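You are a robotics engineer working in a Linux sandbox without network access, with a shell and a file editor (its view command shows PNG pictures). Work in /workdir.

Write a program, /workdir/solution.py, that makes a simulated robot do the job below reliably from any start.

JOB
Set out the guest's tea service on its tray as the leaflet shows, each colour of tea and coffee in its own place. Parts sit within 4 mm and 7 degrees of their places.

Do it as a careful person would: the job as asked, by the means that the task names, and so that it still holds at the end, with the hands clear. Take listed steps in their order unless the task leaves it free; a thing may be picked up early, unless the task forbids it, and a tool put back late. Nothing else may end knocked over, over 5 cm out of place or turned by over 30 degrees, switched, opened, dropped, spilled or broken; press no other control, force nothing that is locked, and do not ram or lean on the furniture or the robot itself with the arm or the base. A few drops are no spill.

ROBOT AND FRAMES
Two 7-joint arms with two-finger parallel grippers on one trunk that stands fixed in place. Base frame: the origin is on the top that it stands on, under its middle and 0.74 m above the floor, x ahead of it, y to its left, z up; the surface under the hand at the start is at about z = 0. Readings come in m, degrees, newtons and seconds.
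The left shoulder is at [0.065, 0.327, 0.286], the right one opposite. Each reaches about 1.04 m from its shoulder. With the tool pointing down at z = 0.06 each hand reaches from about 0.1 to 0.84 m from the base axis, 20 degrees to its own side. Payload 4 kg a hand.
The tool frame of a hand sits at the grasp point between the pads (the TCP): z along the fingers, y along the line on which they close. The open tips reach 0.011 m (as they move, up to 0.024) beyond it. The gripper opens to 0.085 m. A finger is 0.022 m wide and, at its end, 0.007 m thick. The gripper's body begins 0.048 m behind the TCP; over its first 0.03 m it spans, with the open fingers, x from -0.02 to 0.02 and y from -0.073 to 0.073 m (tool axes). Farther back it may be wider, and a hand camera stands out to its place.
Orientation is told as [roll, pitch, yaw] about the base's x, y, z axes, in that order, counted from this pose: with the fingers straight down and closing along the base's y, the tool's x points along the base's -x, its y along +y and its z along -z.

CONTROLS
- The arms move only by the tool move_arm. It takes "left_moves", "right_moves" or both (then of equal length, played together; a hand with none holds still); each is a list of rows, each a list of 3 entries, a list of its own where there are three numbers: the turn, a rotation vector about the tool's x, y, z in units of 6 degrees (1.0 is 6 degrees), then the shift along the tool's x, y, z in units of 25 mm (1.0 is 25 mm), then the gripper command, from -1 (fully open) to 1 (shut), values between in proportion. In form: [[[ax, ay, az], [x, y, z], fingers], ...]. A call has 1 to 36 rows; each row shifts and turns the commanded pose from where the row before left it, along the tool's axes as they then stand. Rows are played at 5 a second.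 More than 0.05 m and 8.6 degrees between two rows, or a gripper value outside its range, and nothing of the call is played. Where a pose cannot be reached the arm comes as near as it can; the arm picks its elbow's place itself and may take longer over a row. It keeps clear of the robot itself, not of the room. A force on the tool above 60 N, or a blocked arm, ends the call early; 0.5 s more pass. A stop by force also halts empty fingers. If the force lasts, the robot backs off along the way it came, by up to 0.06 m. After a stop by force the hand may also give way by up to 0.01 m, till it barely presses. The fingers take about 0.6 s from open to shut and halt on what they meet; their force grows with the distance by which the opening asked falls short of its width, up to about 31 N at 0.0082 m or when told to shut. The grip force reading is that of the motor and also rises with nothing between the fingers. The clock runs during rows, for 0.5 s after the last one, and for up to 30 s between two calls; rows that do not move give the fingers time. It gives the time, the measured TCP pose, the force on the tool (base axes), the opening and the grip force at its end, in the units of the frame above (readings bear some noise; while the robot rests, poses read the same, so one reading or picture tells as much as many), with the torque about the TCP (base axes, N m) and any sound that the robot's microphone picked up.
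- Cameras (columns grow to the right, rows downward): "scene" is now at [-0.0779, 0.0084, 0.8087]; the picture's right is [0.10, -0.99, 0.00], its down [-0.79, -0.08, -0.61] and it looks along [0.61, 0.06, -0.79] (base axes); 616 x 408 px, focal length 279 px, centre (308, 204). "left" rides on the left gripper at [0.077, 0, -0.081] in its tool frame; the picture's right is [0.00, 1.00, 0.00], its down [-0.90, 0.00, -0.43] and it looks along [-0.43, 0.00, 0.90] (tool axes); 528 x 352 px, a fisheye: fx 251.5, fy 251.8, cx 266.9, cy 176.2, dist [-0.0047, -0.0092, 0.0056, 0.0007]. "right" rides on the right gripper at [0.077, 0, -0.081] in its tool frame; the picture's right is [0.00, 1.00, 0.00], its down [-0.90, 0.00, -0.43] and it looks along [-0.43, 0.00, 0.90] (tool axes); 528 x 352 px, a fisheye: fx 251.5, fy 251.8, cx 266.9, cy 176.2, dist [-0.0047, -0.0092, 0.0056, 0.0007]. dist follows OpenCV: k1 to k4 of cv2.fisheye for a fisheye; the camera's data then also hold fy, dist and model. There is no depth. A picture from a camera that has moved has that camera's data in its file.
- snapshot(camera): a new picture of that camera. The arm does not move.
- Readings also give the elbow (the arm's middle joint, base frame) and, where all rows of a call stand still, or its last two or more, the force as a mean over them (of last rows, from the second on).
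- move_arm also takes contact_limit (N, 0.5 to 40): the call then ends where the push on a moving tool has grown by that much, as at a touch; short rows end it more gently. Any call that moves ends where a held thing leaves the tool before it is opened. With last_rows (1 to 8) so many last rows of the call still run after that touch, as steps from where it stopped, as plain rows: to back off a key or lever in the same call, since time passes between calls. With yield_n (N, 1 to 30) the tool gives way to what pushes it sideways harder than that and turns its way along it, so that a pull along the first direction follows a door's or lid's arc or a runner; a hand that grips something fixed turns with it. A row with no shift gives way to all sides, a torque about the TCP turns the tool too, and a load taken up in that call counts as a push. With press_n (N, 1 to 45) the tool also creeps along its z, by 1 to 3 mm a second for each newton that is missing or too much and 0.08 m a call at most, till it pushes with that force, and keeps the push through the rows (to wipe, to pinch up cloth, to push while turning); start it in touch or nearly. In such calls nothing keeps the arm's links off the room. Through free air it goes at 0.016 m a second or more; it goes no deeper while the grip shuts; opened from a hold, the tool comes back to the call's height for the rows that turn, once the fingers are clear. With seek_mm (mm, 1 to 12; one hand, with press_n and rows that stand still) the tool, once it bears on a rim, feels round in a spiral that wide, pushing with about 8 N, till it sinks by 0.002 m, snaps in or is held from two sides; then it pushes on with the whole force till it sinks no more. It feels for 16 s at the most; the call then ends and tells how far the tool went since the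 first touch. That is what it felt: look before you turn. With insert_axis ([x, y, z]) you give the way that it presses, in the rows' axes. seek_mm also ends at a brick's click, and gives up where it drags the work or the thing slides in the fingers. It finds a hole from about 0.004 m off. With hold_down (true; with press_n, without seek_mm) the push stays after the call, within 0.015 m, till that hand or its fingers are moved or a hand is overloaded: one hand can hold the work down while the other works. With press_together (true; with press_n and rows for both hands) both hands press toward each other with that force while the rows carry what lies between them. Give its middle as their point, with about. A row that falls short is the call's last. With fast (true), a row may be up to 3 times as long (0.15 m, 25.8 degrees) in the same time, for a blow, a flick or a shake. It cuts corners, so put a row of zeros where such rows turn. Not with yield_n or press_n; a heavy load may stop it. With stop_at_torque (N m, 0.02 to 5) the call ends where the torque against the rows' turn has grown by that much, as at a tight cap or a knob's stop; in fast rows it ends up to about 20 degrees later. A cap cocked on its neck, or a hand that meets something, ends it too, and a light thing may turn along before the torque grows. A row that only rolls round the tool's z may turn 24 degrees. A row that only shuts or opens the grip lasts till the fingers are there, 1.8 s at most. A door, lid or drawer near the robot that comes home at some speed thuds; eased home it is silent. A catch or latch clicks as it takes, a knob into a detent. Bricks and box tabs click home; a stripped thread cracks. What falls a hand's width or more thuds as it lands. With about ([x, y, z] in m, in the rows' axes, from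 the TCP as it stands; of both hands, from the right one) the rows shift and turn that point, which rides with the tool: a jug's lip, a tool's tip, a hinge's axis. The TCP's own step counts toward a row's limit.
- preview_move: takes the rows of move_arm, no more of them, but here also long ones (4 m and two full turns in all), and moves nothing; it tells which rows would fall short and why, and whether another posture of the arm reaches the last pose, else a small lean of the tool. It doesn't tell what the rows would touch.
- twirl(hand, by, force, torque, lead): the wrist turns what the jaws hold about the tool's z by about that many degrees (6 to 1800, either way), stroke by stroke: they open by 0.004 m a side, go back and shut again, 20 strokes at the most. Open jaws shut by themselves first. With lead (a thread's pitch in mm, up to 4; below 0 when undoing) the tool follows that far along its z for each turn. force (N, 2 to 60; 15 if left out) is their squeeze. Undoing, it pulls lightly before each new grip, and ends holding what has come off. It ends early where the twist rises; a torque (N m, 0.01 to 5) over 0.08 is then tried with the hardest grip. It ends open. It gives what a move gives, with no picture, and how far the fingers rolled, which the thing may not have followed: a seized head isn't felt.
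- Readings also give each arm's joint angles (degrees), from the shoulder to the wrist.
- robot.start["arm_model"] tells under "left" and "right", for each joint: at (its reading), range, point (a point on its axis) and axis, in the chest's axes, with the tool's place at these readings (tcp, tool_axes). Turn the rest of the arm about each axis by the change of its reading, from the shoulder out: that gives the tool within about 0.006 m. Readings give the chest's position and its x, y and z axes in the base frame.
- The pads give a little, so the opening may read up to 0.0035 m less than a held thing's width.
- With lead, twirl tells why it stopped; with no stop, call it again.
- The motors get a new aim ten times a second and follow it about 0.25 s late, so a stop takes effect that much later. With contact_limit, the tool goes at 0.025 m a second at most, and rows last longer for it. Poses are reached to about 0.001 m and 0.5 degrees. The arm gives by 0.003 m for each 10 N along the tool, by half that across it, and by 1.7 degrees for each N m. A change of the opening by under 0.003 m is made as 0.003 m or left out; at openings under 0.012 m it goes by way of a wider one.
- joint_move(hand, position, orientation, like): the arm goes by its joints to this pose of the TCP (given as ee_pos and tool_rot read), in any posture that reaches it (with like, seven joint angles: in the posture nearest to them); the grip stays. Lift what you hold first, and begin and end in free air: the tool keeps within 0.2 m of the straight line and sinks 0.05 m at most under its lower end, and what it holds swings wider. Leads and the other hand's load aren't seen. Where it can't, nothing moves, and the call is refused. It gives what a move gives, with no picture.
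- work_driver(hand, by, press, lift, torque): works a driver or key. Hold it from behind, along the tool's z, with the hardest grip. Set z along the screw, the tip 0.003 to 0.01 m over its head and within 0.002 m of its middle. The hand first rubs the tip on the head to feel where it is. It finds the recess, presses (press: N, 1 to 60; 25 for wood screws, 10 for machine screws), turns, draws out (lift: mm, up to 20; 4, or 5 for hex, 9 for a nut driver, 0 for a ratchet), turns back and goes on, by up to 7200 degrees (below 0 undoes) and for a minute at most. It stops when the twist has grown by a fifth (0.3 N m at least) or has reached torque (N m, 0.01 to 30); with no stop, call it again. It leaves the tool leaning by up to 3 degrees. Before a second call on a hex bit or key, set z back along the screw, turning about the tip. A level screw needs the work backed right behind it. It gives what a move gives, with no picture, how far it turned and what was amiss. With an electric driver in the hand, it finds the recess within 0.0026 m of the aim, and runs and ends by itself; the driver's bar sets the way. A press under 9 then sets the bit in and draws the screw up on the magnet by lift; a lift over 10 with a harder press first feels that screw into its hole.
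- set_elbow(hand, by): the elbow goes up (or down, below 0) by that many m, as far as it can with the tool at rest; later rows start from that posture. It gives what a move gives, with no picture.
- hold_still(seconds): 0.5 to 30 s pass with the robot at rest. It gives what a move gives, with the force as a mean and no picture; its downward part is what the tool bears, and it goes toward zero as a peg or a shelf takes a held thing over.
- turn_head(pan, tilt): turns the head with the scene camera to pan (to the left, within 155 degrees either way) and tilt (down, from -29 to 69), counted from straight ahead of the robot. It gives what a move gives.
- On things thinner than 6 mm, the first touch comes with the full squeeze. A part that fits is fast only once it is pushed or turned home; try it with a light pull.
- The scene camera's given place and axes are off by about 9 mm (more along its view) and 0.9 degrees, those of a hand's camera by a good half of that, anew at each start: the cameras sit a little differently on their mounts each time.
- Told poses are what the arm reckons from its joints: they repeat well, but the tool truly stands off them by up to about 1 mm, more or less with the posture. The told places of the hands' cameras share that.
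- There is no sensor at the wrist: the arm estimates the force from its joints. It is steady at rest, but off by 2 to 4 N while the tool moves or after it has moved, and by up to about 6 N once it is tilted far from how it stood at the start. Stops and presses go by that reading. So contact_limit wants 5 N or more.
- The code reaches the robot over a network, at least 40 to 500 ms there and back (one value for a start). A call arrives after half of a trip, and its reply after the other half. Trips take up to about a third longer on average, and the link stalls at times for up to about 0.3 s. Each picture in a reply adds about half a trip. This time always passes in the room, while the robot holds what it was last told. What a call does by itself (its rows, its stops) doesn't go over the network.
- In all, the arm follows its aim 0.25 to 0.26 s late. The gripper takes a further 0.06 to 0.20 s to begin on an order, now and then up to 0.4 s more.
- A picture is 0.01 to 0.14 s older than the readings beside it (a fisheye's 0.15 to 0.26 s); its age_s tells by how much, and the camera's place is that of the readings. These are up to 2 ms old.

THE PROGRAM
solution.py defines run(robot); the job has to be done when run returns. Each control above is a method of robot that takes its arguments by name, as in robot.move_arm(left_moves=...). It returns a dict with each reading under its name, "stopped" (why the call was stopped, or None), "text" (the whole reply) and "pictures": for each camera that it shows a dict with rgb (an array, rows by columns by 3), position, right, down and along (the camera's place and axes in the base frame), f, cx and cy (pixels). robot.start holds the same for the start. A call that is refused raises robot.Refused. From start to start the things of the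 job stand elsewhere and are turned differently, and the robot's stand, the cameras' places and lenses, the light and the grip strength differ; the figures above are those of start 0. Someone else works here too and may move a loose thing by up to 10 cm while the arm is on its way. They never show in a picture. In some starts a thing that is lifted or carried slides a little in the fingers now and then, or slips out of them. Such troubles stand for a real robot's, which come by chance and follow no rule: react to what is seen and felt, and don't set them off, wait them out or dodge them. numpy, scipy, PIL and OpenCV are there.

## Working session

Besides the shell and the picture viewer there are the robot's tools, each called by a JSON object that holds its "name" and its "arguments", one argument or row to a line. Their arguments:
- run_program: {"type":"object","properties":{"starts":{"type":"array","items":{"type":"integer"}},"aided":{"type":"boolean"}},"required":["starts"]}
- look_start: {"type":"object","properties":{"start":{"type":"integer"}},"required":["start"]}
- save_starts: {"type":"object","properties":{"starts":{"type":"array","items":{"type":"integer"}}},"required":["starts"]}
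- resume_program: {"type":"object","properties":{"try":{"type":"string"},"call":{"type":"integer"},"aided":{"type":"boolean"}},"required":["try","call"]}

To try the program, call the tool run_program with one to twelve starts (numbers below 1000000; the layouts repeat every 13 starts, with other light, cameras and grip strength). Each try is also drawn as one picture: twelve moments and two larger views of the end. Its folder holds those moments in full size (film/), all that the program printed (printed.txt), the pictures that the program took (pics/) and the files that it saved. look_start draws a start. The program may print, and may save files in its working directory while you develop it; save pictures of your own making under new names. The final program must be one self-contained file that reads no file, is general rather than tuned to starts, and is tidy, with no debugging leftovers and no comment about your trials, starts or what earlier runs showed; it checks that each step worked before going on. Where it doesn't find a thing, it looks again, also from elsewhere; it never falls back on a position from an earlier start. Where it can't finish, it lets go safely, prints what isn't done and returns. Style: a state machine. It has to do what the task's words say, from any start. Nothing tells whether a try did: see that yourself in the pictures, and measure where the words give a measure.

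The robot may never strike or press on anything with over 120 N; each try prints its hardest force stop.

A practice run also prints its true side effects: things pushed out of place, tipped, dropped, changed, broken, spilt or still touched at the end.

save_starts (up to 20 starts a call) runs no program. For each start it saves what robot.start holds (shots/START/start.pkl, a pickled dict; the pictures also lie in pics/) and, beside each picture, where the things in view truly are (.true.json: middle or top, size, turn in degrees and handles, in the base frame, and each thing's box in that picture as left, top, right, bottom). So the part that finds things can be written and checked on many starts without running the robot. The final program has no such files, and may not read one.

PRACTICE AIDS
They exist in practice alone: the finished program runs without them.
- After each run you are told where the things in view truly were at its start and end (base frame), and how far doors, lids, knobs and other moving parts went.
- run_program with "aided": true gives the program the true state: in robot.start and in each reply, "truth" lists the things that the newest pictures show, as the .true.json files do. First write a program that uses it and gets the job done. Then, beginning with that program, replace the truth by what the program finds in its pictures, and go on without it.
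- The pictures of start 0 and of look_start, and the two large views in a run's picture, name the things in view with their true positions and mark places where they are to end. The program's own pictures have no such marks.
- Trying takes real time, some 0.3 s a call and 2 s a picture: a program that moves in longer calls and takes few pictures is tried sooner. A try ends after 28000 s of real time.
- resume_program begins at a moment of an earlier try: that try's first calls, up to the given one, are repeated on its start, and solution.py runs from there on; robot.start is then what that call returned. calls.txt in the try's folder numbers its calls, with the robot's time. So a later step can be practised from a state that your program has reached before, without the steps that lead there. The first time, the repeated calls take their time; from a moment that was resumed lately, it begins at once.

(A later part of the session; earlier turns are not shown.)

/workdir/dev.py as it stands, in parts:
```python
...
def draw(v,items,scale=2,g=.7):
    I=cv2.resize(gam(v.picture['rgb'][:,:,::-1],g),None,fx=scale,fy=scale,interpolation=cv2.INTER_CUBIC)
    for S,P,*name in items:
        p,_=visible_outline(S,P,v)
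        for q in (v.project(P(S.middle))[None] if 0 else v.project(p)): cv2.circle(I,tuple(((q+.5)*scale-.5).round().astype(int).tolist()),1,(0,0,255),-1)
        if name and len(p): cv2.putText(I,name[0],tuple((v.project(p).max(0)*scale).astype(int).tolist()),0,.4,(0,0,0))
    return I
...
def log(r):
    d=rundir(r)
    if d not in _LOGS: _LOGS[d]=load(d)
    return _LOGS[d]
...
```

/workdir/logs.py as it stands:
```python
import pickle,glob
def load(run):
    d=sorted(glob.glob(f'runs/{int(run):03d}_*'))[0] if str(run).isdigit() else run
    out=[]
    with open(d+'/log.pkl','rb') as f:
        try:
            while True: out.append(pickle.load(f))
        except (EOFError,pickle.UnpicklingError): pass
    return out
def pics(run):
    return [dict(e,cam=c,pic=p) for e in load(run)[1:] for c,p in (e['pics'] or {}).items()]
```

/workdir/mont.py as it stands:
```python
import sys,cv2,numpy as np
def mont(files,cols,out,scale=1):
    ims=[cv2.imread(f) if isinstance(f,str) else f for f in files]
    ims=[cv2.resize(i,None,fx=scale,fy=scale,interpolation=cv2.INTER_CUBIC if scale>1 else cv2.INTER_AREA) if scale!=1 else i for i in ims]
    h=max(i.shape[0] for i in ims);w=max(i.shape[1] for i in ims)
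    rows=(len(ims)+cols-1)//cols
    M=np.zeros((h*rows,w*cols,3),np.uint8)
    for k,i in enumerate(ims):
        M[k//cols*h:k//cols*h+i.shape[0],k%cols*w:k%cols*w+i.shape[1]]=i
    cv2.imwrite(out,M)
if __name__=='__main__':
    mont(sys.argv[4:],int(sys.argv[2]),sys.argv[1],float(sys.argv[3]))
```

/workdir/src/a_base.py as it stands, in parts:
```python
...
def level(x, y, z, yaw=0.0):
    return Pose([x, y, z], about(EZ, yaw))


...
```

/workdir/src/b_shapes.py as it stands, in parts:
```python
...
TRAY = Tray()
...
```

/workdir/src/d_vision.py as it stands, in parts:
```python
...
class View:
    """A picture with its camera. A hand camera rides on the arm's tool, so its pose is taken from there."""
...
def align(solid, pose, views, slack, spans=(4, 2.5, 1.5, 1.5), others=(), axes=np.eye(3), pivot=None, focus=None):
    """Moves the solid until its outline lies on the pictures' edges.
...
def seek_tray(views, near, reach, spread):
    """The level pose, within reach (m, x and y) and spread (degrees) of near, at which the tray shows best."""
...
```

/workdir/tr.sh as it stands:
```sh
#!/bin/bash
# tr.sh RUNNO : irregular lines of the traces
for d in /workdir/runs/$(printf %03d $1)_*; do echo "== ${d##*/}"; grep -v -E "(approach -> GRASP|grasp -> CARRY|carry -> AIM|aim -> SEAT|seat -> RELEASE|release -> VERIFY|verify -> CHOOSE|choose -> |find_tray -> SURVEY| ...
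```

{"name": "run_program", "arguments": {
  "starts": [39,40,41,44,47,48,49,50,51,45]
}}

```text
start 39: the program ran to its end; ended at 970 s after 448 calls; force stops 0; side effects: none; picture: runs/023_start39/film.png
truly, at the start (base frame, m): tea tray middle [0.53, 0.065, 0.017], turned 90.0 degrees; saucer middle [0.449, -0.299, 0.019], turned 93.0 degrees; coffee cup middle [0.694, -0.305, 0.037], turned -148.0 degrees; small water bottle middle [0.419, -0.179, 0.075], turned 93.0 degrees; saucer middle [0.575, -0.292, 0.019], turned 93.0 degrees; coffee cup middle [0.671, -0.189, 0.037], turned 93.0 degrees; small water bottle middle [0.518, -0.172, 0.075], turned 151.0 degrees; welcome card middle [0.584, -0.174, 0.052], turned 93.0 degrees; lower divider middle [0.42, 0.323, 0.025], turned 90.0 degrees; upper divider middle [0.48, 0.323, 0.029], turned 90.0 degrees; breakfast tea carton middle [0.548, 0.363, 0.034], turned 90.0 degrees; mint tea carton middle [0.464, 0.461, 0.034], turned -153.0 degrees; camomile tea carton middle [0.548, 0.291, 0.034], turned 90.0 degrees; berry tea carton middle [0.548, 0.435, 0.034], turned 90.0 degrees; coffee capsule middle [0.699, 0.491, 0.014], turned -117.0 degrees; coffee capsule middle [0.613, 0.363, 0.023], turned 90.0 degrees
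truly, at the end (base frame, m): tea tray middle [0.53, 0.065, 0.017], turned 90.0 degrees; saucer middle [0.596, 0.067, 0.017], turned 123.0 degrees; coffee cup middle [0.596, 0.077, 0.044], turned 90.0 degrees; small water bottle middle [0.454, 0.002, 0.073], turned 108.0 degrees; saucer middle [0.596, -0.042, 0.017], turned 122.0 degrees; coffee cup middle [0.597, -0.035, 0.044], turned 90.0 degrees; small water bottle middle [0.456, -0.064, 0.073], turned 149.0 degrees; welcome card middle [0.451, 0.075, 0.05], turned 90.0 degrees; lower divider middle [0.459, 0.173, 0.024], turned 90.0 degrees; upper divider middle [0.46, 0.173, 0.028], turned 0.0 degrees; breakfast tea carton middle [0.436, 0.148, 0.033], turned 90.0 degrees; mint tea carton middle [0.436, 0.195, 0.033], turned -180.0 degrees; camomile tea carton middle [0.484, 0.149, 0.033], turned 90.0 degrees; berry tea carton middle [0.484, 0.196, 0.033], turned 90.0 degrees; coffee capsule middle [0.63, 0.152, 0.021], turned -147.0 degrees; coffee capsule middle [0.632, 0.205, 0.021], turned 75.0 degrees
real s 1129 cpu 107 calls 448 clock 969.9

start 40: the program ran to its end; ended at 1454 s after 624 calls; force stops 0; side effects: none; picture: runs/023_start40/film.png
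truly, at the start (base frame, m): tea tray middle [0.53, 0.365, 0.017], turned 90.0 degrees; saucer middle [0.448, 0.015, 0.019], turned 90.0 degrees; coffee cup middle [0.679, -0.079, 0.026], turned -30.0 degrees; small water bottle middle [0.245, 0.102, 0.066], turned -69.0 degrees; saucer middle [0.574, 0.015, 0.019], turned 90.0 degrees; coffee cup middle [0.723, 0.21, 0.028], turned 77.0 degrees; small water bottle middle [0.51, 0.137, 0.075], turned 90.0 degrees; welcome card middle [0.59, 0.132, 0.052], turned 90.0 degrees; lower divider middle [0.42, 0.623, 0.025], turned 90.0 degrees; upper divider middle [0.48, 0.623, 0.029], turned 90.0 degrees; breakfast tea carton middle [0.548, 0.663, 0.034], turned 90.0 degrees; mint tea carton middle [0.485, 0.711, 0.034], turned 117.0 degrees; camomile tea carton middle [0.551, 0.598, 0.034], turned 120.0 degrees; berry tea carton middle [0.467, 0.769, 0.034], turned -88.0 degrees; coffee capsule middle [0.712, 0.53, 0.014], turned -158.0 degrees; coffee capsule middle [0.613, 0.663, 0.023], turned 90.0 degrees
truly, at the end (base frame, m): tea tray middle [0.53, 0.365, 0.017], turned 90.0 degrees; saucer middle [0.597, 0.257, 0.017], turned 120.0 degrees; coffee cup middle [0.596, 0.377, 0.044], turned 90.0 degrees; small water bottle middle [0.456, 0.303, 0.073], turned -24.0 degrees; saucer middle [0.597, 0.368, 0.017], turned 120.0 degrees; coffee cup middle [0.597, 0.267, 0.044], turned 90.0 degrees; small water bottle middle [0.456, 0.237, 0.073], turned 105.0 degrees; welcome card middle [0.45, 0.375, 0.05], turned 90.0 degrees; lower divider middle [0.459, 0.473, 0.024], turned 90.0 degrees; upper divider middle [0.459, 0.473, 0.028], turned 0.0 degrees; breakfast tea carton middle [0.435, 0.451, 0.033],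 turned 90.0 degrees; mint tea carton middle [0.436, 0.498, 0.033], turned 90.0 degrees; camomile tea carton middle [0.484, 0.45, 0.033], turned 90.0 degrees; berry tea carton middle [0.483, 0.498, 0.033], turned -90.0 degrees; coffee capsule middle [0.63, 0.503, 0.021], turned -158.0 degrees; coffee capsule middle [0.631, 0.452, 0.021], turned 75.0 degrees
seat: the upper divider does not go in
grasp: the left hand fell short: out of reach
real s 1578 cpu 143 calls 624 clock 1453.5

start 41: the program ran to its end; ended at 1175 s after 499 calls; force stops 0; side effects: none; picture: runs/023_start41/film.png
truly, at the start (base frame, m): tea tray middle [0.53, 0.315, 0.017], turned 90.0 degrees; saucer middle [0.448, -0.035, 0.019], turned 90.0 degrees; coffee cup middle [0.676, -0.047, 0.037], turned 90.0 degrees; small water bottle middle [0.252, 0.015, 0.066], turned -56.0 degrees; saucer middle [0.574, -0.035, 0.019], turned 90.0 degrees; coffee cup middle [0.706, 0.16, 0.028], turned -83.0 degrees; small water bottle middle [0.496, 0.086, 0.075], turned -4.0 degrees; welcome card middle [0.59, 0.082, 0.052], turned 90.0 degrees; lower divider middle [0.42, 0.573, 0.025], turned 90.0 degrees; upper divider middle [0.48, 0.573, 0.029], turned 90.0 degrees; breakfast tea carton middle [0.519, 0.592, 0.034], turned 18.0 degrees; mint tea carton middle [0.477, 0.668, 0.034], turned -174.0 degrees; camomile tea carton middle [0.547, 0.523, 0.034], turned 100.0 degrees; berry tea carton middle [0.548, 0.685, 0.034], turned 90.0 degrees; coffee capsule middle [0.712, 0.736, 0.019], turned -109.0 degrees; coffee capsule middle [0.613, 0.613, 0.023], turned 90.0 degrees
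truly, at the end (base frame, m): tea tray middle [0.53, 0.315, 0.017], turned 90.0 degrees; saucer middle [0.596, 0.207, 0.017], turned 120.0 degrees; coffee cup middle [0.597, 0.215, 0.044], turned 90.0 degrees; small water bottle middle [0.456, 0.252, 0.073], turned -12.0 degrees; saucer middle [0.596, 0.317, 0.017], turned 121.0 degrees; coffee cup middle [0.597, 0.326, 0.044], turned 90.0 degrees; small water bottle middle [0.456, 0.187, 0.073], turned 11.0 degrees; welcome card middle [0.45, 0.324, 0.05], turned 90.0 degrees; lower divider middle [0.459, 0.423, 0.024], turned 90.0 degrees; upper divider middle [0.459, 0.423, 0.028], turned 0.0 degrees; breakfast tea carton middle [0.436, 0.401, 0.033], turned 0.0 degrees; mint tea carton middle [0.437, 0.448, 0.033], turned -180.0 degrees; camomile tea carton middle [0.484, 0.399, 0.033], turned 90.0 degrees; berry tea carton middle [0.483, 0.447, 0.033], turned 90.0 degrees; coffee capsule middle [0.631, 0.453, 0.021], turned -47.0 degrees; coffee capsule middle [0.63, 0.401, 0.024], turned 74.0 degrees
Not done: the upper divider is not in its place.
real s 1291 cpu 112 calls 499 clock 1175.1

start 44: the program ran to its end; ended at 997 s after 478 calls; force stops 0; side effects: none; picture: runs/023_start44/film.png
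truly, at the start (base frame, m): tea tray middle [0.53, 0.315, 0.017], turned 90.0 degrees; saucer middle [0.448, -0.035, 0.019], turned 90.0 degrees; coffee cup middle [0.733, -0.041, 0.028], turned -81.0 degrees; small water bottle middle [0.425, 0.087, 0.075], turned 90.0 degrees; saucer middle [0.574, -0.035, 0.019], turned 90.0 degrees; coffee cup middle [0.676, 0.063, 0.037], turned 90.0 degrees; small water bottle middle [0.515, 0.098, 0.075], turned 137.0 degrees; welcome card middle [0.59, 0.082, 0.052], turned 90.0 degrees; lower divider middle [0.42, 0.573, 0.025], turned 90.0 degrees; upper divider middle [0.48, 0.573, 0.029], turned 90.0 degrees; breakfast tea carton middle [0.548, 0.613, 0.034], turned 90.0 degrees; mint tea carton middle [0.458, 0.708, 0.034], turned -141.0 degrees; camomile tea carton middle [0.548, 0.541, 0.034], turned 90.0 degrees; berry tea carton middle [0.524, 0.702, 0.034], turned 59.0 degrees; coffee capsule middle [0.711, 0.405, 0.014], turned 115.0 degrees; coffee capsule middle [0.613, 0.613, 0.023], turned 90.0 degrees
truly, at the end (base frame, m): tea tray middle [0.53, 0.315, 0.017], turned 90.0 degrees; saucer middle [0.597, 0.318, 0.017], turned 121.0 degrees; coffee cup middle [0.596, 0.325, 0.044], turned 90.0 degrees; small water bottle middle [0.456, 0.186, 0.073], turned 105.0 degrees; saucer middle [0.597, 0.207, 0.017], turned 120.0 degrees; coffee cup middle [0.596, 0.215, 0.044], turned 90.0 degrees; small water bottle middle [0.456, 0.253, 0.073], turned 154.0 degrees; welcome card middle [0.45, 0.325, 0.05], turned 90.0 degrees; lower divider middle [0.459, 0.423, 0.024], turned 90.0 degrees; upper divider middle [0.459, 0.423, 0.028], turned 0.0 degrees; breakfast tea carton middle [0.436, 0.4, 0.033],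 turned 90.0 degrees; mint tea carton middle [0.435, 0.448, 0.033], turned -180.0 degrees; camomile tea carton middle [0.483, 0.399, 0.033], turned 90.0 degrees; berry tea carton middle [0.483, 0.447, 0.033], turned 0.0 degrees; coffee capsule middle [0.631, 0.401, 0.021], turned 115.0 degrees; coffee capsule middle [0.631, 0.454, 0.021], turned 75.0 degrees
real s 1157 cpu 112 calls 478 clock 997.1

start 47: the program ran to its end; ended at 956 s after 458 calls; force stops 0; side effects: none; picture: runs/023_start47/film.png
truly, at the start (base frame, m): tea tray middle [0.524, 0.452, 0.017], turned 90.0 degrees; saucer middle [0.453, 0.087, 0.019], turned 89.0 degrees; coffee cup middle [0.694, 0.069, 0.037], turned -113.0 degrees; small water bottle middle [0.409, 0.187, 0.075], turned 88.0 degrees; saucer middle [0.579, 0.085, 0.019], turned 89.0 degrees; coffee cup middle [0.705, 0.177, 0.037], turned 77.0 degrees; small water bottle middle [0.517, 0.208, 0.075], turned 89.0 degrees; welcome card middle [0.596, 0.202, 0.052], turned 89.0 degrees; lower divider middle [0.423, 0.708, 0.025], turned 90.0 degrees; upper divider middle [0.483, 0.708, 0.029], turned 90.0 degrees; breakfast tea carton middle [0.551, 0.748, 0.034], turned 90.0 degrees; mint tea carton middle [0.468, 0.82, 0.034], turned 90.0 degrees; camomile tea carton middle [0.527, 0.686, 0.034], turned 174.0 degrees; berry tea carton middle [0.558, 0.854, 0.034], turned -140.0 degrees; coffee capsule middle [0.726, 0.709, 0.019], turned -142.0 degrees; coffee capsule middle [0.616, 0.748, 0.023], turned 90.0 degrees
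truly, at the end (base frame, m): tea tray middle [0.524, 0.452, 0.017], turned 90.0 degrees; saucer middle [0.59, 0.344, 0.017], turned 117.0 degrees; coffee cup middle [0.59, 0.463, 0.044], turned 91.0 degrees; small water bottle middle [0.45, 0.389, 0.073], turned 118.0 degrees; saucer middle [0.59, 0.455, 0.017], turned 135.0 degrees; coffee cup middle [0.591, 0.353, 0.044], turned 91.0 degrees; small water bottle middle [0.45, 0.323, 0.073], turned 105.0 degrees; welcome card middle [0.444, 0.462, 0.05], turned 90.0 degrees; lower divider middle [0.452, 0.559, 0.024], turned 90.0 degrees; upper divider middle [0.452, 0.559, 0.028], turned 1.0 degrees; breakfast tea carton middle [0.429, 0.537, 0.033], turned 91.0 degrees; mint tea carton middle [0.428, 0.584, 0.033], turned 90.0 degrees; camomile tea carton middle [0.477, 0.536, 0.033], turned -179.0 degrees; berry tea carton middle [0.475, 0.583, 0.033], turned -90.0 degrees; coffee capsule middle [0.624, 0.592, 0.021], turned -154.0 degrees; coffee capsule middle [0.625, 0.539, 0.021], turned 75.0 degrees
real s 1118 cpu 105 calls 458 clock 956.3

start 48: the program ran to its end; ended at 982 s after 496 calls; force stops 0; side effects: none; picture: runs/023_start48/film.png
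truly, at the start (base frame, m): tea tray middle [0.53, 0.465, 0.017], turned 90.0 degrees; saucer middle [0.448, 0.115, 0.019], turned 90.0 degrees; coffee cup middle [0.721, 0.333, 0.028], turned 84.0 degrees; small water bottle middle [0.425, 0.237, 0.075], turned 90.0 degrees; saucer middle [0.574, 0.115, 0.019], turned 90.0 degrees; coffee cup middle [0.69, 0.083, 0.037], turned 77.0 degrees; small water bottle middle [0.492, 0.254, 0.075], turned 96.0 degrees; welcome card middle [0.59, 0.232, 0.052], turned 90.0 degrees; lower divider middle [0.42, 0.731, 0.025], turned 90.0 degrees; upper divider middle [0.48, 0.73, 0.029], turned 90.0 degrees; breakfast tea carton middle [0.548, 0.769, 0.034], turned 90.0 degrees; mint tea carton middle [0.466, 0.842, 0.034], turned 90.0 degrees; camomile tea carton middle [0.548, 0.697, 0.034], turned 90.0 degrees; berry tea carton middle [0.549, 0.841, 0.034], turned 90.0 degrees; coffee capsule middle [0.721, 0.788, 0.02], turned -140.0 degrees; coffee capsule middle [0.613, 0.769, 0.023], turned 90.0 degrees
truly, at the end (base frame, m): tea tray middle [0.53, 0.465, 0.017], turned 90.0 degrees; saucer middle [0.596, 0.357, 0.017], turned 119.0 degrees; coffee cup middle [0.597, 0.366, 0.044], turned 90.0 degrees; small water bottle middle [0.455, 0.338, 0.073], turned 105.0 degrees; saucer middle [0.597, 0.468, 0.017], turned 120.0 degrees; coffee cup middle [0.596, 0.477, 0.044], turned 90.0 degrees; small water bottle middle [0.455, 0.403, 0.073], turned 111.0 degrees; welcome card middle [0.449, 0.474, 0.05], turned 90.0 degrees; lower divider middle [0.459, 0.574, 0.024], turned 90.0 degrees; upper divider middle [0.459, 0.574, 0.028], turned 0.0 degrees; breakfast tea carton middle [0.436, 0.551, 0.033], turned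 90.0 degrees; mint tea carton middle [0.434, 0.598, 0.033], turned 90.0 degrees; camomile tea carton middle [0.482, 0.55, 0.033], turned 89.0 degrees; berry tea carton middle [0.482, 0.598, 0.033], turned 90.0 degrees; coffee capsule middle [0.631, 0.604, 0.021], turned -127.0 degrees; coffee capsule middle [0.631, 0.551, 0.021], turned 75.0 degrees
grasp: the left hand fell short: out of reach
real s 1115 cpu 108 calls 496 clock 981.6

start 49: the program ran to its end; ended at 1119 s after 553 calls; force stops 0; side effects: none; picture: runs/023_start49/film.png
truly, at the start (base frame, m): tea tray middle [0.53, 0.465, 0.017], turned 90.0 degrees; saucer middle [0.448, 0.115, 0.019], turned 90.0 degrees; coffee cup middle [0.725, 0.016, 0.022], turned -148.0 degrees; small water bottle middle [0.307, 0.194, 0.066], turned 48.0 degrees; saucer middle [0.574, 0.115, 0.019], turned 90.0 degrees; coffee cup middle [0.699, 0.225, 0.037], turned -143.0 degrees; small water bottle middle [0.51, 0.237, 0.075], turned 90.0 degrees; welcome card middle [0.59, 0.232, 0.052], turned 90.0 degrees; lower divider middle [0.42, 0.723, 0.025], turned 90.0 degrees; upper divider middle [0.48, 0.723, 0.029], turned 90.0 degrees; breakfast tea carton middle [0.533, 0.749, 0.034], turned 95.0 degrees; mint tea carton middle [0.467, 0.866, 0.034], turned -53.0 degrees; camomile tea carton middle [0.548, 0.691, 0.034], turned 90.0 degrees; berry tea carton middle [0.548, 0.835, 0.034], turned 90.0 degrees; coffee capsule middle [0.677, 0.702, 0.023], turned 160.0 degrees; coffee capsule middle [0.613, 0.763, 0.023], turned 90.0 degrees
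truly, at the end (base frame, m): tea tray middle [0.53, 0.465, 0.017], turned 90.0 degrees; saucer middle [0.595, 0.467, 0.017], turned 120.0 degrees; coffee cup middle [0.597, 0.476, 0.044], turned 90.0 degrees; small water bottle middle [0.456, 0.337, 0.073], turned 78.0 degrees; saucer middle [0.596, 0.357, 0.017], turned 118.0 degrees; coffee cup middle [0.596, 0.366, 0.044], turned 90.0 degrees; small water bottle middle [0.456, 0.402, 0.073], turned 105.0 degrees; welcome card middle [0.45, 0.475, 0.05], turned 90.0 degrees; lower divider middle [0.459, 0.573, 0.024], turned 90.0 degrees; upper divider middle [0.46, 0.573, 0.028], turned 0.0 degrees; breakfast tea carton middle [0.435, 0.551, 0.033], turned 90.0 degrees; mint tea carton middle [0.436, 0.598, 0.033], turned -90.0 degrees; camomile tea carton middle [0.484, 0.549, 0.033], turned 89.0 degrees; berry tea carton middle [0.484, 0.597, 0.033], turned 90.0 degrees; coffee capsule middle [0.631, 0.604, 0.021], turned 160.0 degrees; coffee capsule middle [0.631, 0.552, 0.021], turned 75.0 degrees
real s 1308 cpu 135 calls 553 clock 1119.4

start 50: the program ran to its end; ended at 1079 s after 488 calls; force stops 0; side effects: none; picture: runs/023_start50/film.png
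truly, at the start (base frame, m): tea tray middle [0.53, -0.035, 0.017], turned 90.0 degrees; saucer middle [0.45, -0.403, 0.019], turned 93.0 degrees; coffee cup middle [0.726, -0.374, 0.028], turned -165.0 degrees; small water bottle middle [0.42, -0.282, 0.075], turned 93.0 degrees; saucer middle [0.576, -0.396, 0.019], turned 93.0 degrees; coffee cup middle [0.722, -0.09, 0.028], turned 89.0 degrees; small water bottle middle [0.643, -0.298, 0.075], turned 177.0 degrees; welcome card middle [0.585, -0.278, 0.052], turned 93.0 degrees; lower divider middle [0.42, 0.223, 0.025], turned 90.0 degrees; upper divider middle [0.48, 0.223, 0.029], turned 90.0 degrees; breakfast tea carton middle [0.564, 0.245, 0.034], turned -88.0 degrees; mint tea carton middle [0.465, 0.335, 0.034], turned 90.0 degrees; camomile tea carton middle [0.548, 0.191, 0.034], turned 90.0 degrees; berry tea carton middle [0.548, 0.335, 0.034], turned 90.0 degrees; coffee capsule middle [0.734, 0.302, 0.014], turned -19.0 degrees; coffee capsule middle [0.616, 0.241, 0.023], turned 177.0 degrees
truly, at the end (base frame, m): tea tray middle [0.53, -0.035, 0.017], turned 90.0 degrees; saucer middle [0.596, -0.032, 0.017], turned 125.0 degrees; coffee cup middle [0.598, -0.024, 0.044], turned 88.0 degrees; small water bottle middle [0.456, -0.163, 0.073], turned 109.0 degrees; saucer middle [0.597, -0.143, 0.017], turned 122.0 degrees; coffee cup middle [0.597, -0.134, 0.044], turned 90.0 degrees; small water bottle middle [0.456, -0.097, 0.073], turned -153.0 degrees; welcome card middle [0.45, -0.025, 0.05], turned 90.0 degrees; lower divider middle [0.459, 0.073, 0.024], turned 90.0 degrees; upper divider middle [0.46, 0.073, 0.028], turned 0.0 degrees; breakfast tea carton middle [0.436,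 0.049, 0.033], turned -90.0 degrees; mint tea carton middle [0.436, 0.096, 0.033], turned 90.0 degrees; camomile tea carton middle [0.484, 0.048, 0.033], turned 90.0 degrees; berry tea carton middle [0.484, 0.097, 0.033], turned 90.0 degrees; coffee capsule middle [0.631, 0.103, 0.021], turned -34.0 degrees; coffee capsule middle [0.631, 0.05, 0.021], turned 162.0 degrees
carry: the right hand fell short: stopped in row 9 (right hand): the held thing left the tool; the commanded pose is now the measured one
real s 1221 cpu 115 calls 488 clock 1079.0

start 51: the program ran to its end; ended at 994 s after 450 calls; force stops 0; side effects: none; picture: runs/023_start51/film.png
truly, at the start (base frame, m): tea tray middle [0.53, 0.365, 0.017], turned 90.0 degrees; saucer middle [0.448, 0.015, 0.019], turned 90.0 degrees; coffee cup middle [0.698, 0.019, 0.037], turned 86.0 degrees; small water bottle middle [0.404, 0.146, 0.075], turned 29.0 degrees; saucer middle [0.574, 0.015, 0.019], turned 90.0 degrees; coffee cup middle [0.727, 0.339, 0.028], turned 113.0 degrees; small water bottle middle [0.485, 0.139, 0.075], turned 25.0 degrees; welcome card middle [0.59, 0.132, 0.052], turned 90.0 degrees; lower divider middle [0.42, 0.623, 0.025], turned 90.0 degrees; upper divider middle [0.48, 0.623, 0.029], turned 90.0 degrees; breakfast tea carton middle [0.548, 0.663, 0.034], turned 90.0 degrees; mint tea carton middle [0.485, 0.724, 0.034], turned 135.0 degrees; camomile tea carton middle [0.549, 0.57, 0.034], turned -93.0 degrees; berry tea carton middle [0.548, 0.735, 0.034], turned 90.0 degrees; coffee capsule middle [0.721, 0.659, 0.02], turned 83.0 degrees; coffee capsule middle [0.625, 0.685, 0.023], turned -159.0 degrees
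truly, at the end (base frame, m): tea tray middle [0.53, 0.365, 0.017], turned 90.0 degrees; saucer middle [0.448, 0.015, 0.019], turned 90.0 degrees; coffee cup middle [0.698, 0.019, 0.037], turned 86.0 degrees; small water bottle middle [0.404, 0.146, 0.075], turned 29.0 degrees; saucer middle [0.574, 0.015, 0.019], turned 90.0 degrees; coffee cup middle [0.727, 0.339, 0.028], turned 113.0 degrees; small water bottle middle [0.485, 0.139, 0.075], turned 25.0 degrees; welcome card middle [0.59, 0.132, 0.052], turned 90.0 degrees; lower divider middle [0.459, 0.473, 0.024], turned 90.0 degrees; upper divider middle [0.459, 0.473, 0.028], turned 0.0 degrees; breakfast tea carton middle [0.436, 0.451, 0.033], turned 90.0 degrees; mint tea carton middle [0.436, 0.499, 0.033], turned 90.0 degrees; camomile tea carton middle [0.483, 0.45, 0.033], turned -90.0 degrees; berry tea carton middle [0.511, 0.722, 0.034], turned 90.0 degrees; coffee capsule middle [0.721, 0.659, 0.02], turned 83.0 degrees; coffee capsule middle [0.625, 0.685, 0.023], turned -159.0 degrees
Not done: the berry tea is not in its place.
Not done: the milk pot is not in its place.
Not done: the milk pot is not in its place.
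Not done: the teal capsule is not in its place.
Not done: the teal capsule is not in its place.
Not done: the gold capsule is not in its place.
Not done: the gold capsule is not in its place.
Not done: the water bottle is not in its place.
Not done: the water bottle is not in its place.
Not done: the welcome card is not in its place.
Not done: the saucer is not in its place.
Not done: the saucer is not in its place.
Not done: the cup is not in its place.
Not done: the cup is not in its place.
real s 1096 cpu 127 calls 450 clock 993.6

start 45: the program ran to its end; ended at 40 s after 24 calls; force stops 0; side effects: none; picture: runs/023_start45/film.png
truly, at the start (base frame, m): tea tray middle [0.53, 0.465, 0.017], turned 90.0 degrees; saucer middle [0.448, 0.115, 0.019], turned 90.0 degrees; coffee cup middle [0.728, 0.103, 0.028], turned 133.0 degrees; small water bottle middle [0.425, 0.237, 0.075], turned 90.0 degrees; saucer middle [0.574, 0.115, 0.019], turned 90.0 degrees; coffee cup middle [0.719, 0.355, 0.028], turned -72.0 degrees; small water bottle middle [0.541, 0.238, 0.075], turned -151.0 degrees; welcome card middle [0.59, 0.232, 0.052], turned 90.0 degrees; lower divider middle [0.42, 0.723, 0.025], turned 90.0 degrees; upper divider middle [0.48, 0.723, 0.029], turned 90.0 degrees; breakfast tea carton middle [0.539, 0.756, 0.034], turned -82.0 degrees; mint tea carton middle [0.456, 0.846, 0.034], turned -44.0 degrees; camomile tea carton middle [0.518, 0.688, 0.034], turned 99.0 degrees; berry tea carton middle [0.53, 0.855, 0.034], turned 7.0 degrees; coffee capsule middle [0.715, 0.547, 0.014], turned 56.0 degrees; coffee capsule middle [0.613, 0.763, 0.023], turned 90.0 degrees
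truly, at the end (base frame, m): tea tray middle [0.53, 0.465, 0.017], turned 90.0 degrees; saucer middle [0.448, 0.115, 0.019], turned 90.0 degrees; coffee cup middle [0.728, 0.103, 0.028], turned 133.0 degrees; small water bottle middle [0.425, 0.237, 0.075], turned 90.0 degrees; saucer middle [0.574, 0.115, 0.019], turned 90.0 degrees; coffee cup middle [0.719, 0.355, 0.028], turned -72.0 degrees; small water bottle middle [0.541, 0.238, 0.075], turned -151.0 degrees; welcome card middle [0.59, 0.232, 0.052], turned 90.0 degrees; lower divider middle [0.42, 0.723, 0.025], turned 90.0 degrees; upper divider middle [0.48, 0.723, 0.029], turned 90.0 degrees; breakfast tea carton middle [0.539, 0.756, 0.034], turned -82.0 degrees; mint tea carton middle [0.456, 0.846, 0.034], turned -44.0 degrees; camomile tea carton middle [0.518, 0.688, 0.034], turned 99.0 degrees; berry tea carton middle [0.53, 0.855, 0.034], turned 7.0 degrees; coffee capsule middle [0.715, 0.547, 0.014], turned 56.0 degrees; coffee capsule middle [0.613, 0.763, 0.023], turned 90.0 degrees
find_tray: turn_head was refused: no such method
find_tray: turn_head was refused: no such method
find_tray: turn_head was refused: no such method
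find_tray: turn_head was refused: no such method
Not done: the lower divider is not in its place.
Not done: the upper divider is not in its place.
Not done: the breakfast tea is not in its place.
Not done: the mint tea is not in its place.
Not done: the camomile tea is not in its place.
Not done: the berry tea is not in its place.
Not done: the milk pot is not in its place.
Not done: the milk pot is not in its place.
Not done: the teal capsule is not in its place.
Not done: the teal capsule is not in its place.
Not done: the gold capsule is not in its place.
Not done: the gold capsule is not in its place.
Not done: the water bottle is not in its place.
Not done: the water bottle is not in its place.
Not done: the welcome card is not in its place.
Not done: the saucer is not in its place.
Not done: the saucer is not in its place.
Not done: the cup is not in its place.
Not done: the cup is not in its place.
real s 33 cpu 5 calls 20 clock 38.3
```

```bash
cd /workdir
./tr.sh 23 | cut -c1-120 | awk '/^==/{n=0} {n++; if(n<=26) print}' | grep -v "survey -> CHOOSE \[\]"
```

```text
== 023_start39
== 023_start40
68-71 t198 cpu0 seat -> AIM 
72-75 t205 cpu0 seat -> AIM 
76-79 t214 cpu0 seat -> AIM 
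80-83 t222 cpu0 seat -> AIM 
84-87 t230 cpu0 seat -> AIM 
88-91 t237 cpu0 seat -> AIM 
92-95 t245 cpu0 seat -> AIM 
96-99 t252 cpu0 seat -> AIM 
100-103 t261 cpu0 seat -> AIM 
104-107 t268 cpu0 seat -> TROUBLE the upper divider does not go in 
107-107 t268 cpu0 recover -> CARRY 
131-134 t322 cpu0 seat -> AIM 
135-138 t330 cpu0 seat -> AIM 
293-299 t674 cpu0 approach -> CHOOSE 
307-309 t697 cpu0 grasp -> TROUBLE the left hand fell short: out of reach 
332-333 t745 cpu0 verify -> STUDY 
333-344 t772 cpu1 study -> CHOOSE 
516-530 t1176 cpu1 study -> CHOOSE 
530-530 t1176 cpu6 detour -> APPROACH 
550-562 t1263 cpu1 study -> CHOOSE 
562-562 t1263 cpu7 detour -> APPROACH 
604-611 t1396 cpu2 inspect -> CHOOSE 
611-617 t1422 cpu3 search -> CHOOSE []
== 023_start41
47-50 t158 cpu0 seat -> AIM 
51-54 t164 cpu0 seat -> AIM 
55-58 t171 cpu0 seat -> AIM 
59-62 t179 cpu0 seat -> AIM 
63-66 t185 cpu0 seat -> AIM 
285-291 t656 cpu0 approach -> CHOOSE 
467-474 t1069 cpu2 inspect -> CHOOSE 
474-480 t1094 cpu2 search -> CHOOSE []
480-486 t1119 cpu2 inspect -> CHOOSE 
486-492 t1145 cpu2 search -> CHOOSE []
== 023_start44
68-71 t192 cpu0 seat -> AIM 
367-368 t760 cpu0 aim -> FOLLOW_TRAY 
368-370 t763 cpu2 follow_tray -> CARRY 
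== 023_start45
0-5 t21 cpu1 find_tray -> TROUBLE turn_head was refused: no such method 
5-5 t21 cpu0 recover -> FIND_TRAY 
5-10 t27 cpu1 find_tray -> TROUBLE turn_head was refused: no such method 
10-10 t27 cpu0 recover -> FIND_TRAY 
10-15 t32 cpu1 find_tray -> TROUBLE turn_head was refused: no such method 
15-15 t32 cpu0 recover -> FIND_TRAY 
15-20 t38 cpu1 find_tray -> TROUBLE turn_head was refused: no such method 
20-20 t38 cpu0 recover -> FINISH 
== 023_start47
69-72 t185 cpu0 seat -> AIM 
73-76 t192 cpu0 seat -> AIM 
== 023_start48
260-263 t538 cpu0 study -> CHOOSE 
270-277 t563 cpu0 grasp -> TROUBLE the left hand fell short: out of reach 
277-284 t574 cpu0 approach -> CHOOSE 
284-284 t574 cpu1 detour -> APPROACH 
383-386 t763 cpu0 seat -> AIM 
387-390 t769 cpu0 seat -> AIM 
== 023_start49
43-46 t131 cpu0 seat -> AIM 
356-359 t698 cpu0 grasp -> CHOOSE 
359-366 t721 cpu1 search -> CHOOSE []
381-382 t748 cpu0 aim -> FOLLOW_TRAY 
382-384 t751 cpu2 follow_tray -> CARRY 
463-470 t916 cpu1 study -> CHOOSE 
470-470 t916 cpu4 detour -> APPROACH 
491-503 t993 cpu1 study -> CHOOSE 
503-503 t993 cpu7 detour -> APPROACH 
== 023_start50
97-103 t268 cpu0 approach -> CHOOSE 
103-110 t289 cpu1 search -> CHOOSE []
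312-313 t696 cpu1 aim -> CARRY 
379-381 t844 cpu0 carry -> TROUBLE the right hand fell short: stopped in row 9 (right hand): the held thing left the too
383-390 t870 cpu1 search -> CHOOSE []
== 023_start51
138-149 t338 cpu1 study -> CHOOSE 
149-149 t338 cpu1 detour -> APPROACH 
169-180 t406 cpu0 study -> CHOOSE 
180-180 t406 cpu2 detour -> APPROACH 
200-211 t473 cpu0 study -> CHOOSE 
211-211 t473 cpu2 detour -> APPROACH 
231-242 t540 cpu1 study -> CHOOSE 
242-242 t540 cpu2 detour -> APPROACH 
262-273 t607 cpu1 study -> CHOOSE 
273-273 t607 cpu2 detour -> APPROACH 
293-304 t674 cpu1 study -> CHOOSE 
304-304 t674 cpu2 detour -> APPROACH 
324-335 t742 cpu1 study -> CHOOSE 
335-335 t742 cpu2 detour -> APPROACH 
355-366 t810 cpu0 study -> CHOOSE 
366-366 t810 cpu2 detour -> APPROACH 
386-397 t878 cpu1 study -> CHOOSE 
397-397 t878 cpu2 detour -> APPROACH 
417-428 t947 cpu1 study -> CHOOSE 
428-428 t947 cpu2 detour -> APPROACH 
```

```bash
cd /workdir && grep -l turn_head runs/*/calls.txt | head; grep -h turn_head runs/*/calls.txt | head -5 | cut -c1-200; cat > t36.py <<'E'
from dev import *
ims=[]
for d in sorted(glob.glob('runs/02[23]_*')):
    with open(d+'/log.pkl','rb') as f: L=[pickle.load(f) for _ in range(6)]
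    e=[e for e in L[1:] if e['call']=='snapshot'][0]; v=View(e['pics']['scene']); v.picture=e['pics']['scene']
    s,p=seek_tray([v],level(.53,.15,0),(.16,.55),20); fit=align(TRAY,p,[v],(30,30,0,0,0,5))
    print(d,round(s,2),p.p.round(3),round(p.yaw),'sup',round(fit.support,2),'grain',round(v.grain,2),'light',round(float(np.median(v.rgb))),v.eye.round(2),v.axes[2].round(2))
    if d.endswith(('45','48')): ims.append(draw(v,[(TRAY,p)],1.4))
cv2.imwrite('v/a.png',np.hstack(ims))
E
python3 t36.py
```

```text
runs/022_start28 0.62 [0.544 0.313 0.   ] 0 sup 0.91 grain 2.24 light 94 [-0.09  0.02  0.8 ] [ 0.53  0.17 -0.83]
runs/022_start30 0.61 [0.502 0.318 0.   ] 0 sup 0.64 grain 1.79 light 96 [-0.08  0.02  0.78] [ 0.46  0.13 -0.88]
runs/022_start32 0.61 [0.53  0.471 0.   ] 0 sup 0.94 grain 2.03 light 114 [-0.08  0.06  0.83] [ 0.6   0.46 -0.65]
runs/022_start33 0.69 [0.537 0.454 0.   ] 0 sup 0.94 grain 2.1 light 117 [-0.09  0.03  0.8 ] [ 0.44  0.2  -0.87]
runs/023_start39 0.72 [0.516 0.057 0.   ] 0 sup 0.96 grain 1.4 light 80 [-0.07  0.01  0.83] [ 0.75  0.11 -0.65]
runs/023_start40 0.67 [0.53  0.334 0.   ] 0 sup 0.94 grain 2.26 light 121 [-0.08  0.03  0.81] [ 0.54  0.2  -0.82]
runs/023_start41 0.61 [0.544 0.334 0.   ] 0 sup 0.95 grain 2.45 light 101 [-0.09  0.02  0.8 ] [ 0.52  0.17 -0.84]
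runs/023_start44 0.65 [0.523 0.306 0.   ] 0 sup 0.95 grain 2.43 light 87 [-0.08  0.03  0.82] [ 0.64  0.2  -0.74]
runs/023_start45 0.38 [0.53  0.409 0.   ] 4 sup 0.53 grain 2.29 light 96 [ 1.16 -1.05  0.78] [-0.42  0.82 -0.39]
runs/023_start47 0.44 [0.513 0.43  0.   ] 0 sup 0.63 grain 2.09 light 102 [ 0.99 -0.97  0.64] [-0.31  0.89 -0.35]
runs/023_start48 0.62 [0.523 0.455 0.   ] 0 sup 0.94 grain 2.78 light 100 [-0.08  0.04  0.81] [ 0.57  0.28 -0.77]
runs/023_start49 0.68 [0.53  0.456 0.   ] 0 sup 0.95 grain 2.05 light 103 [-0.08  0.04  0.82] [ 0.66  0.28 -0.7 ]
runs/023_start50 0.63 [ 0.523 -0.027  0.   ] 0 sup 0.96 grain 2.31 light 103 [-0.08  0.01  0.81] [ 0.58  0.06 -0.81]
runs/023_start51 0.57 [0.539 0.383 0.   ] 0 sup 0.8 grain 1.73 light 100 [ 1.16 -0.73  0.89] [-0.51  0.69 -0.52]
```

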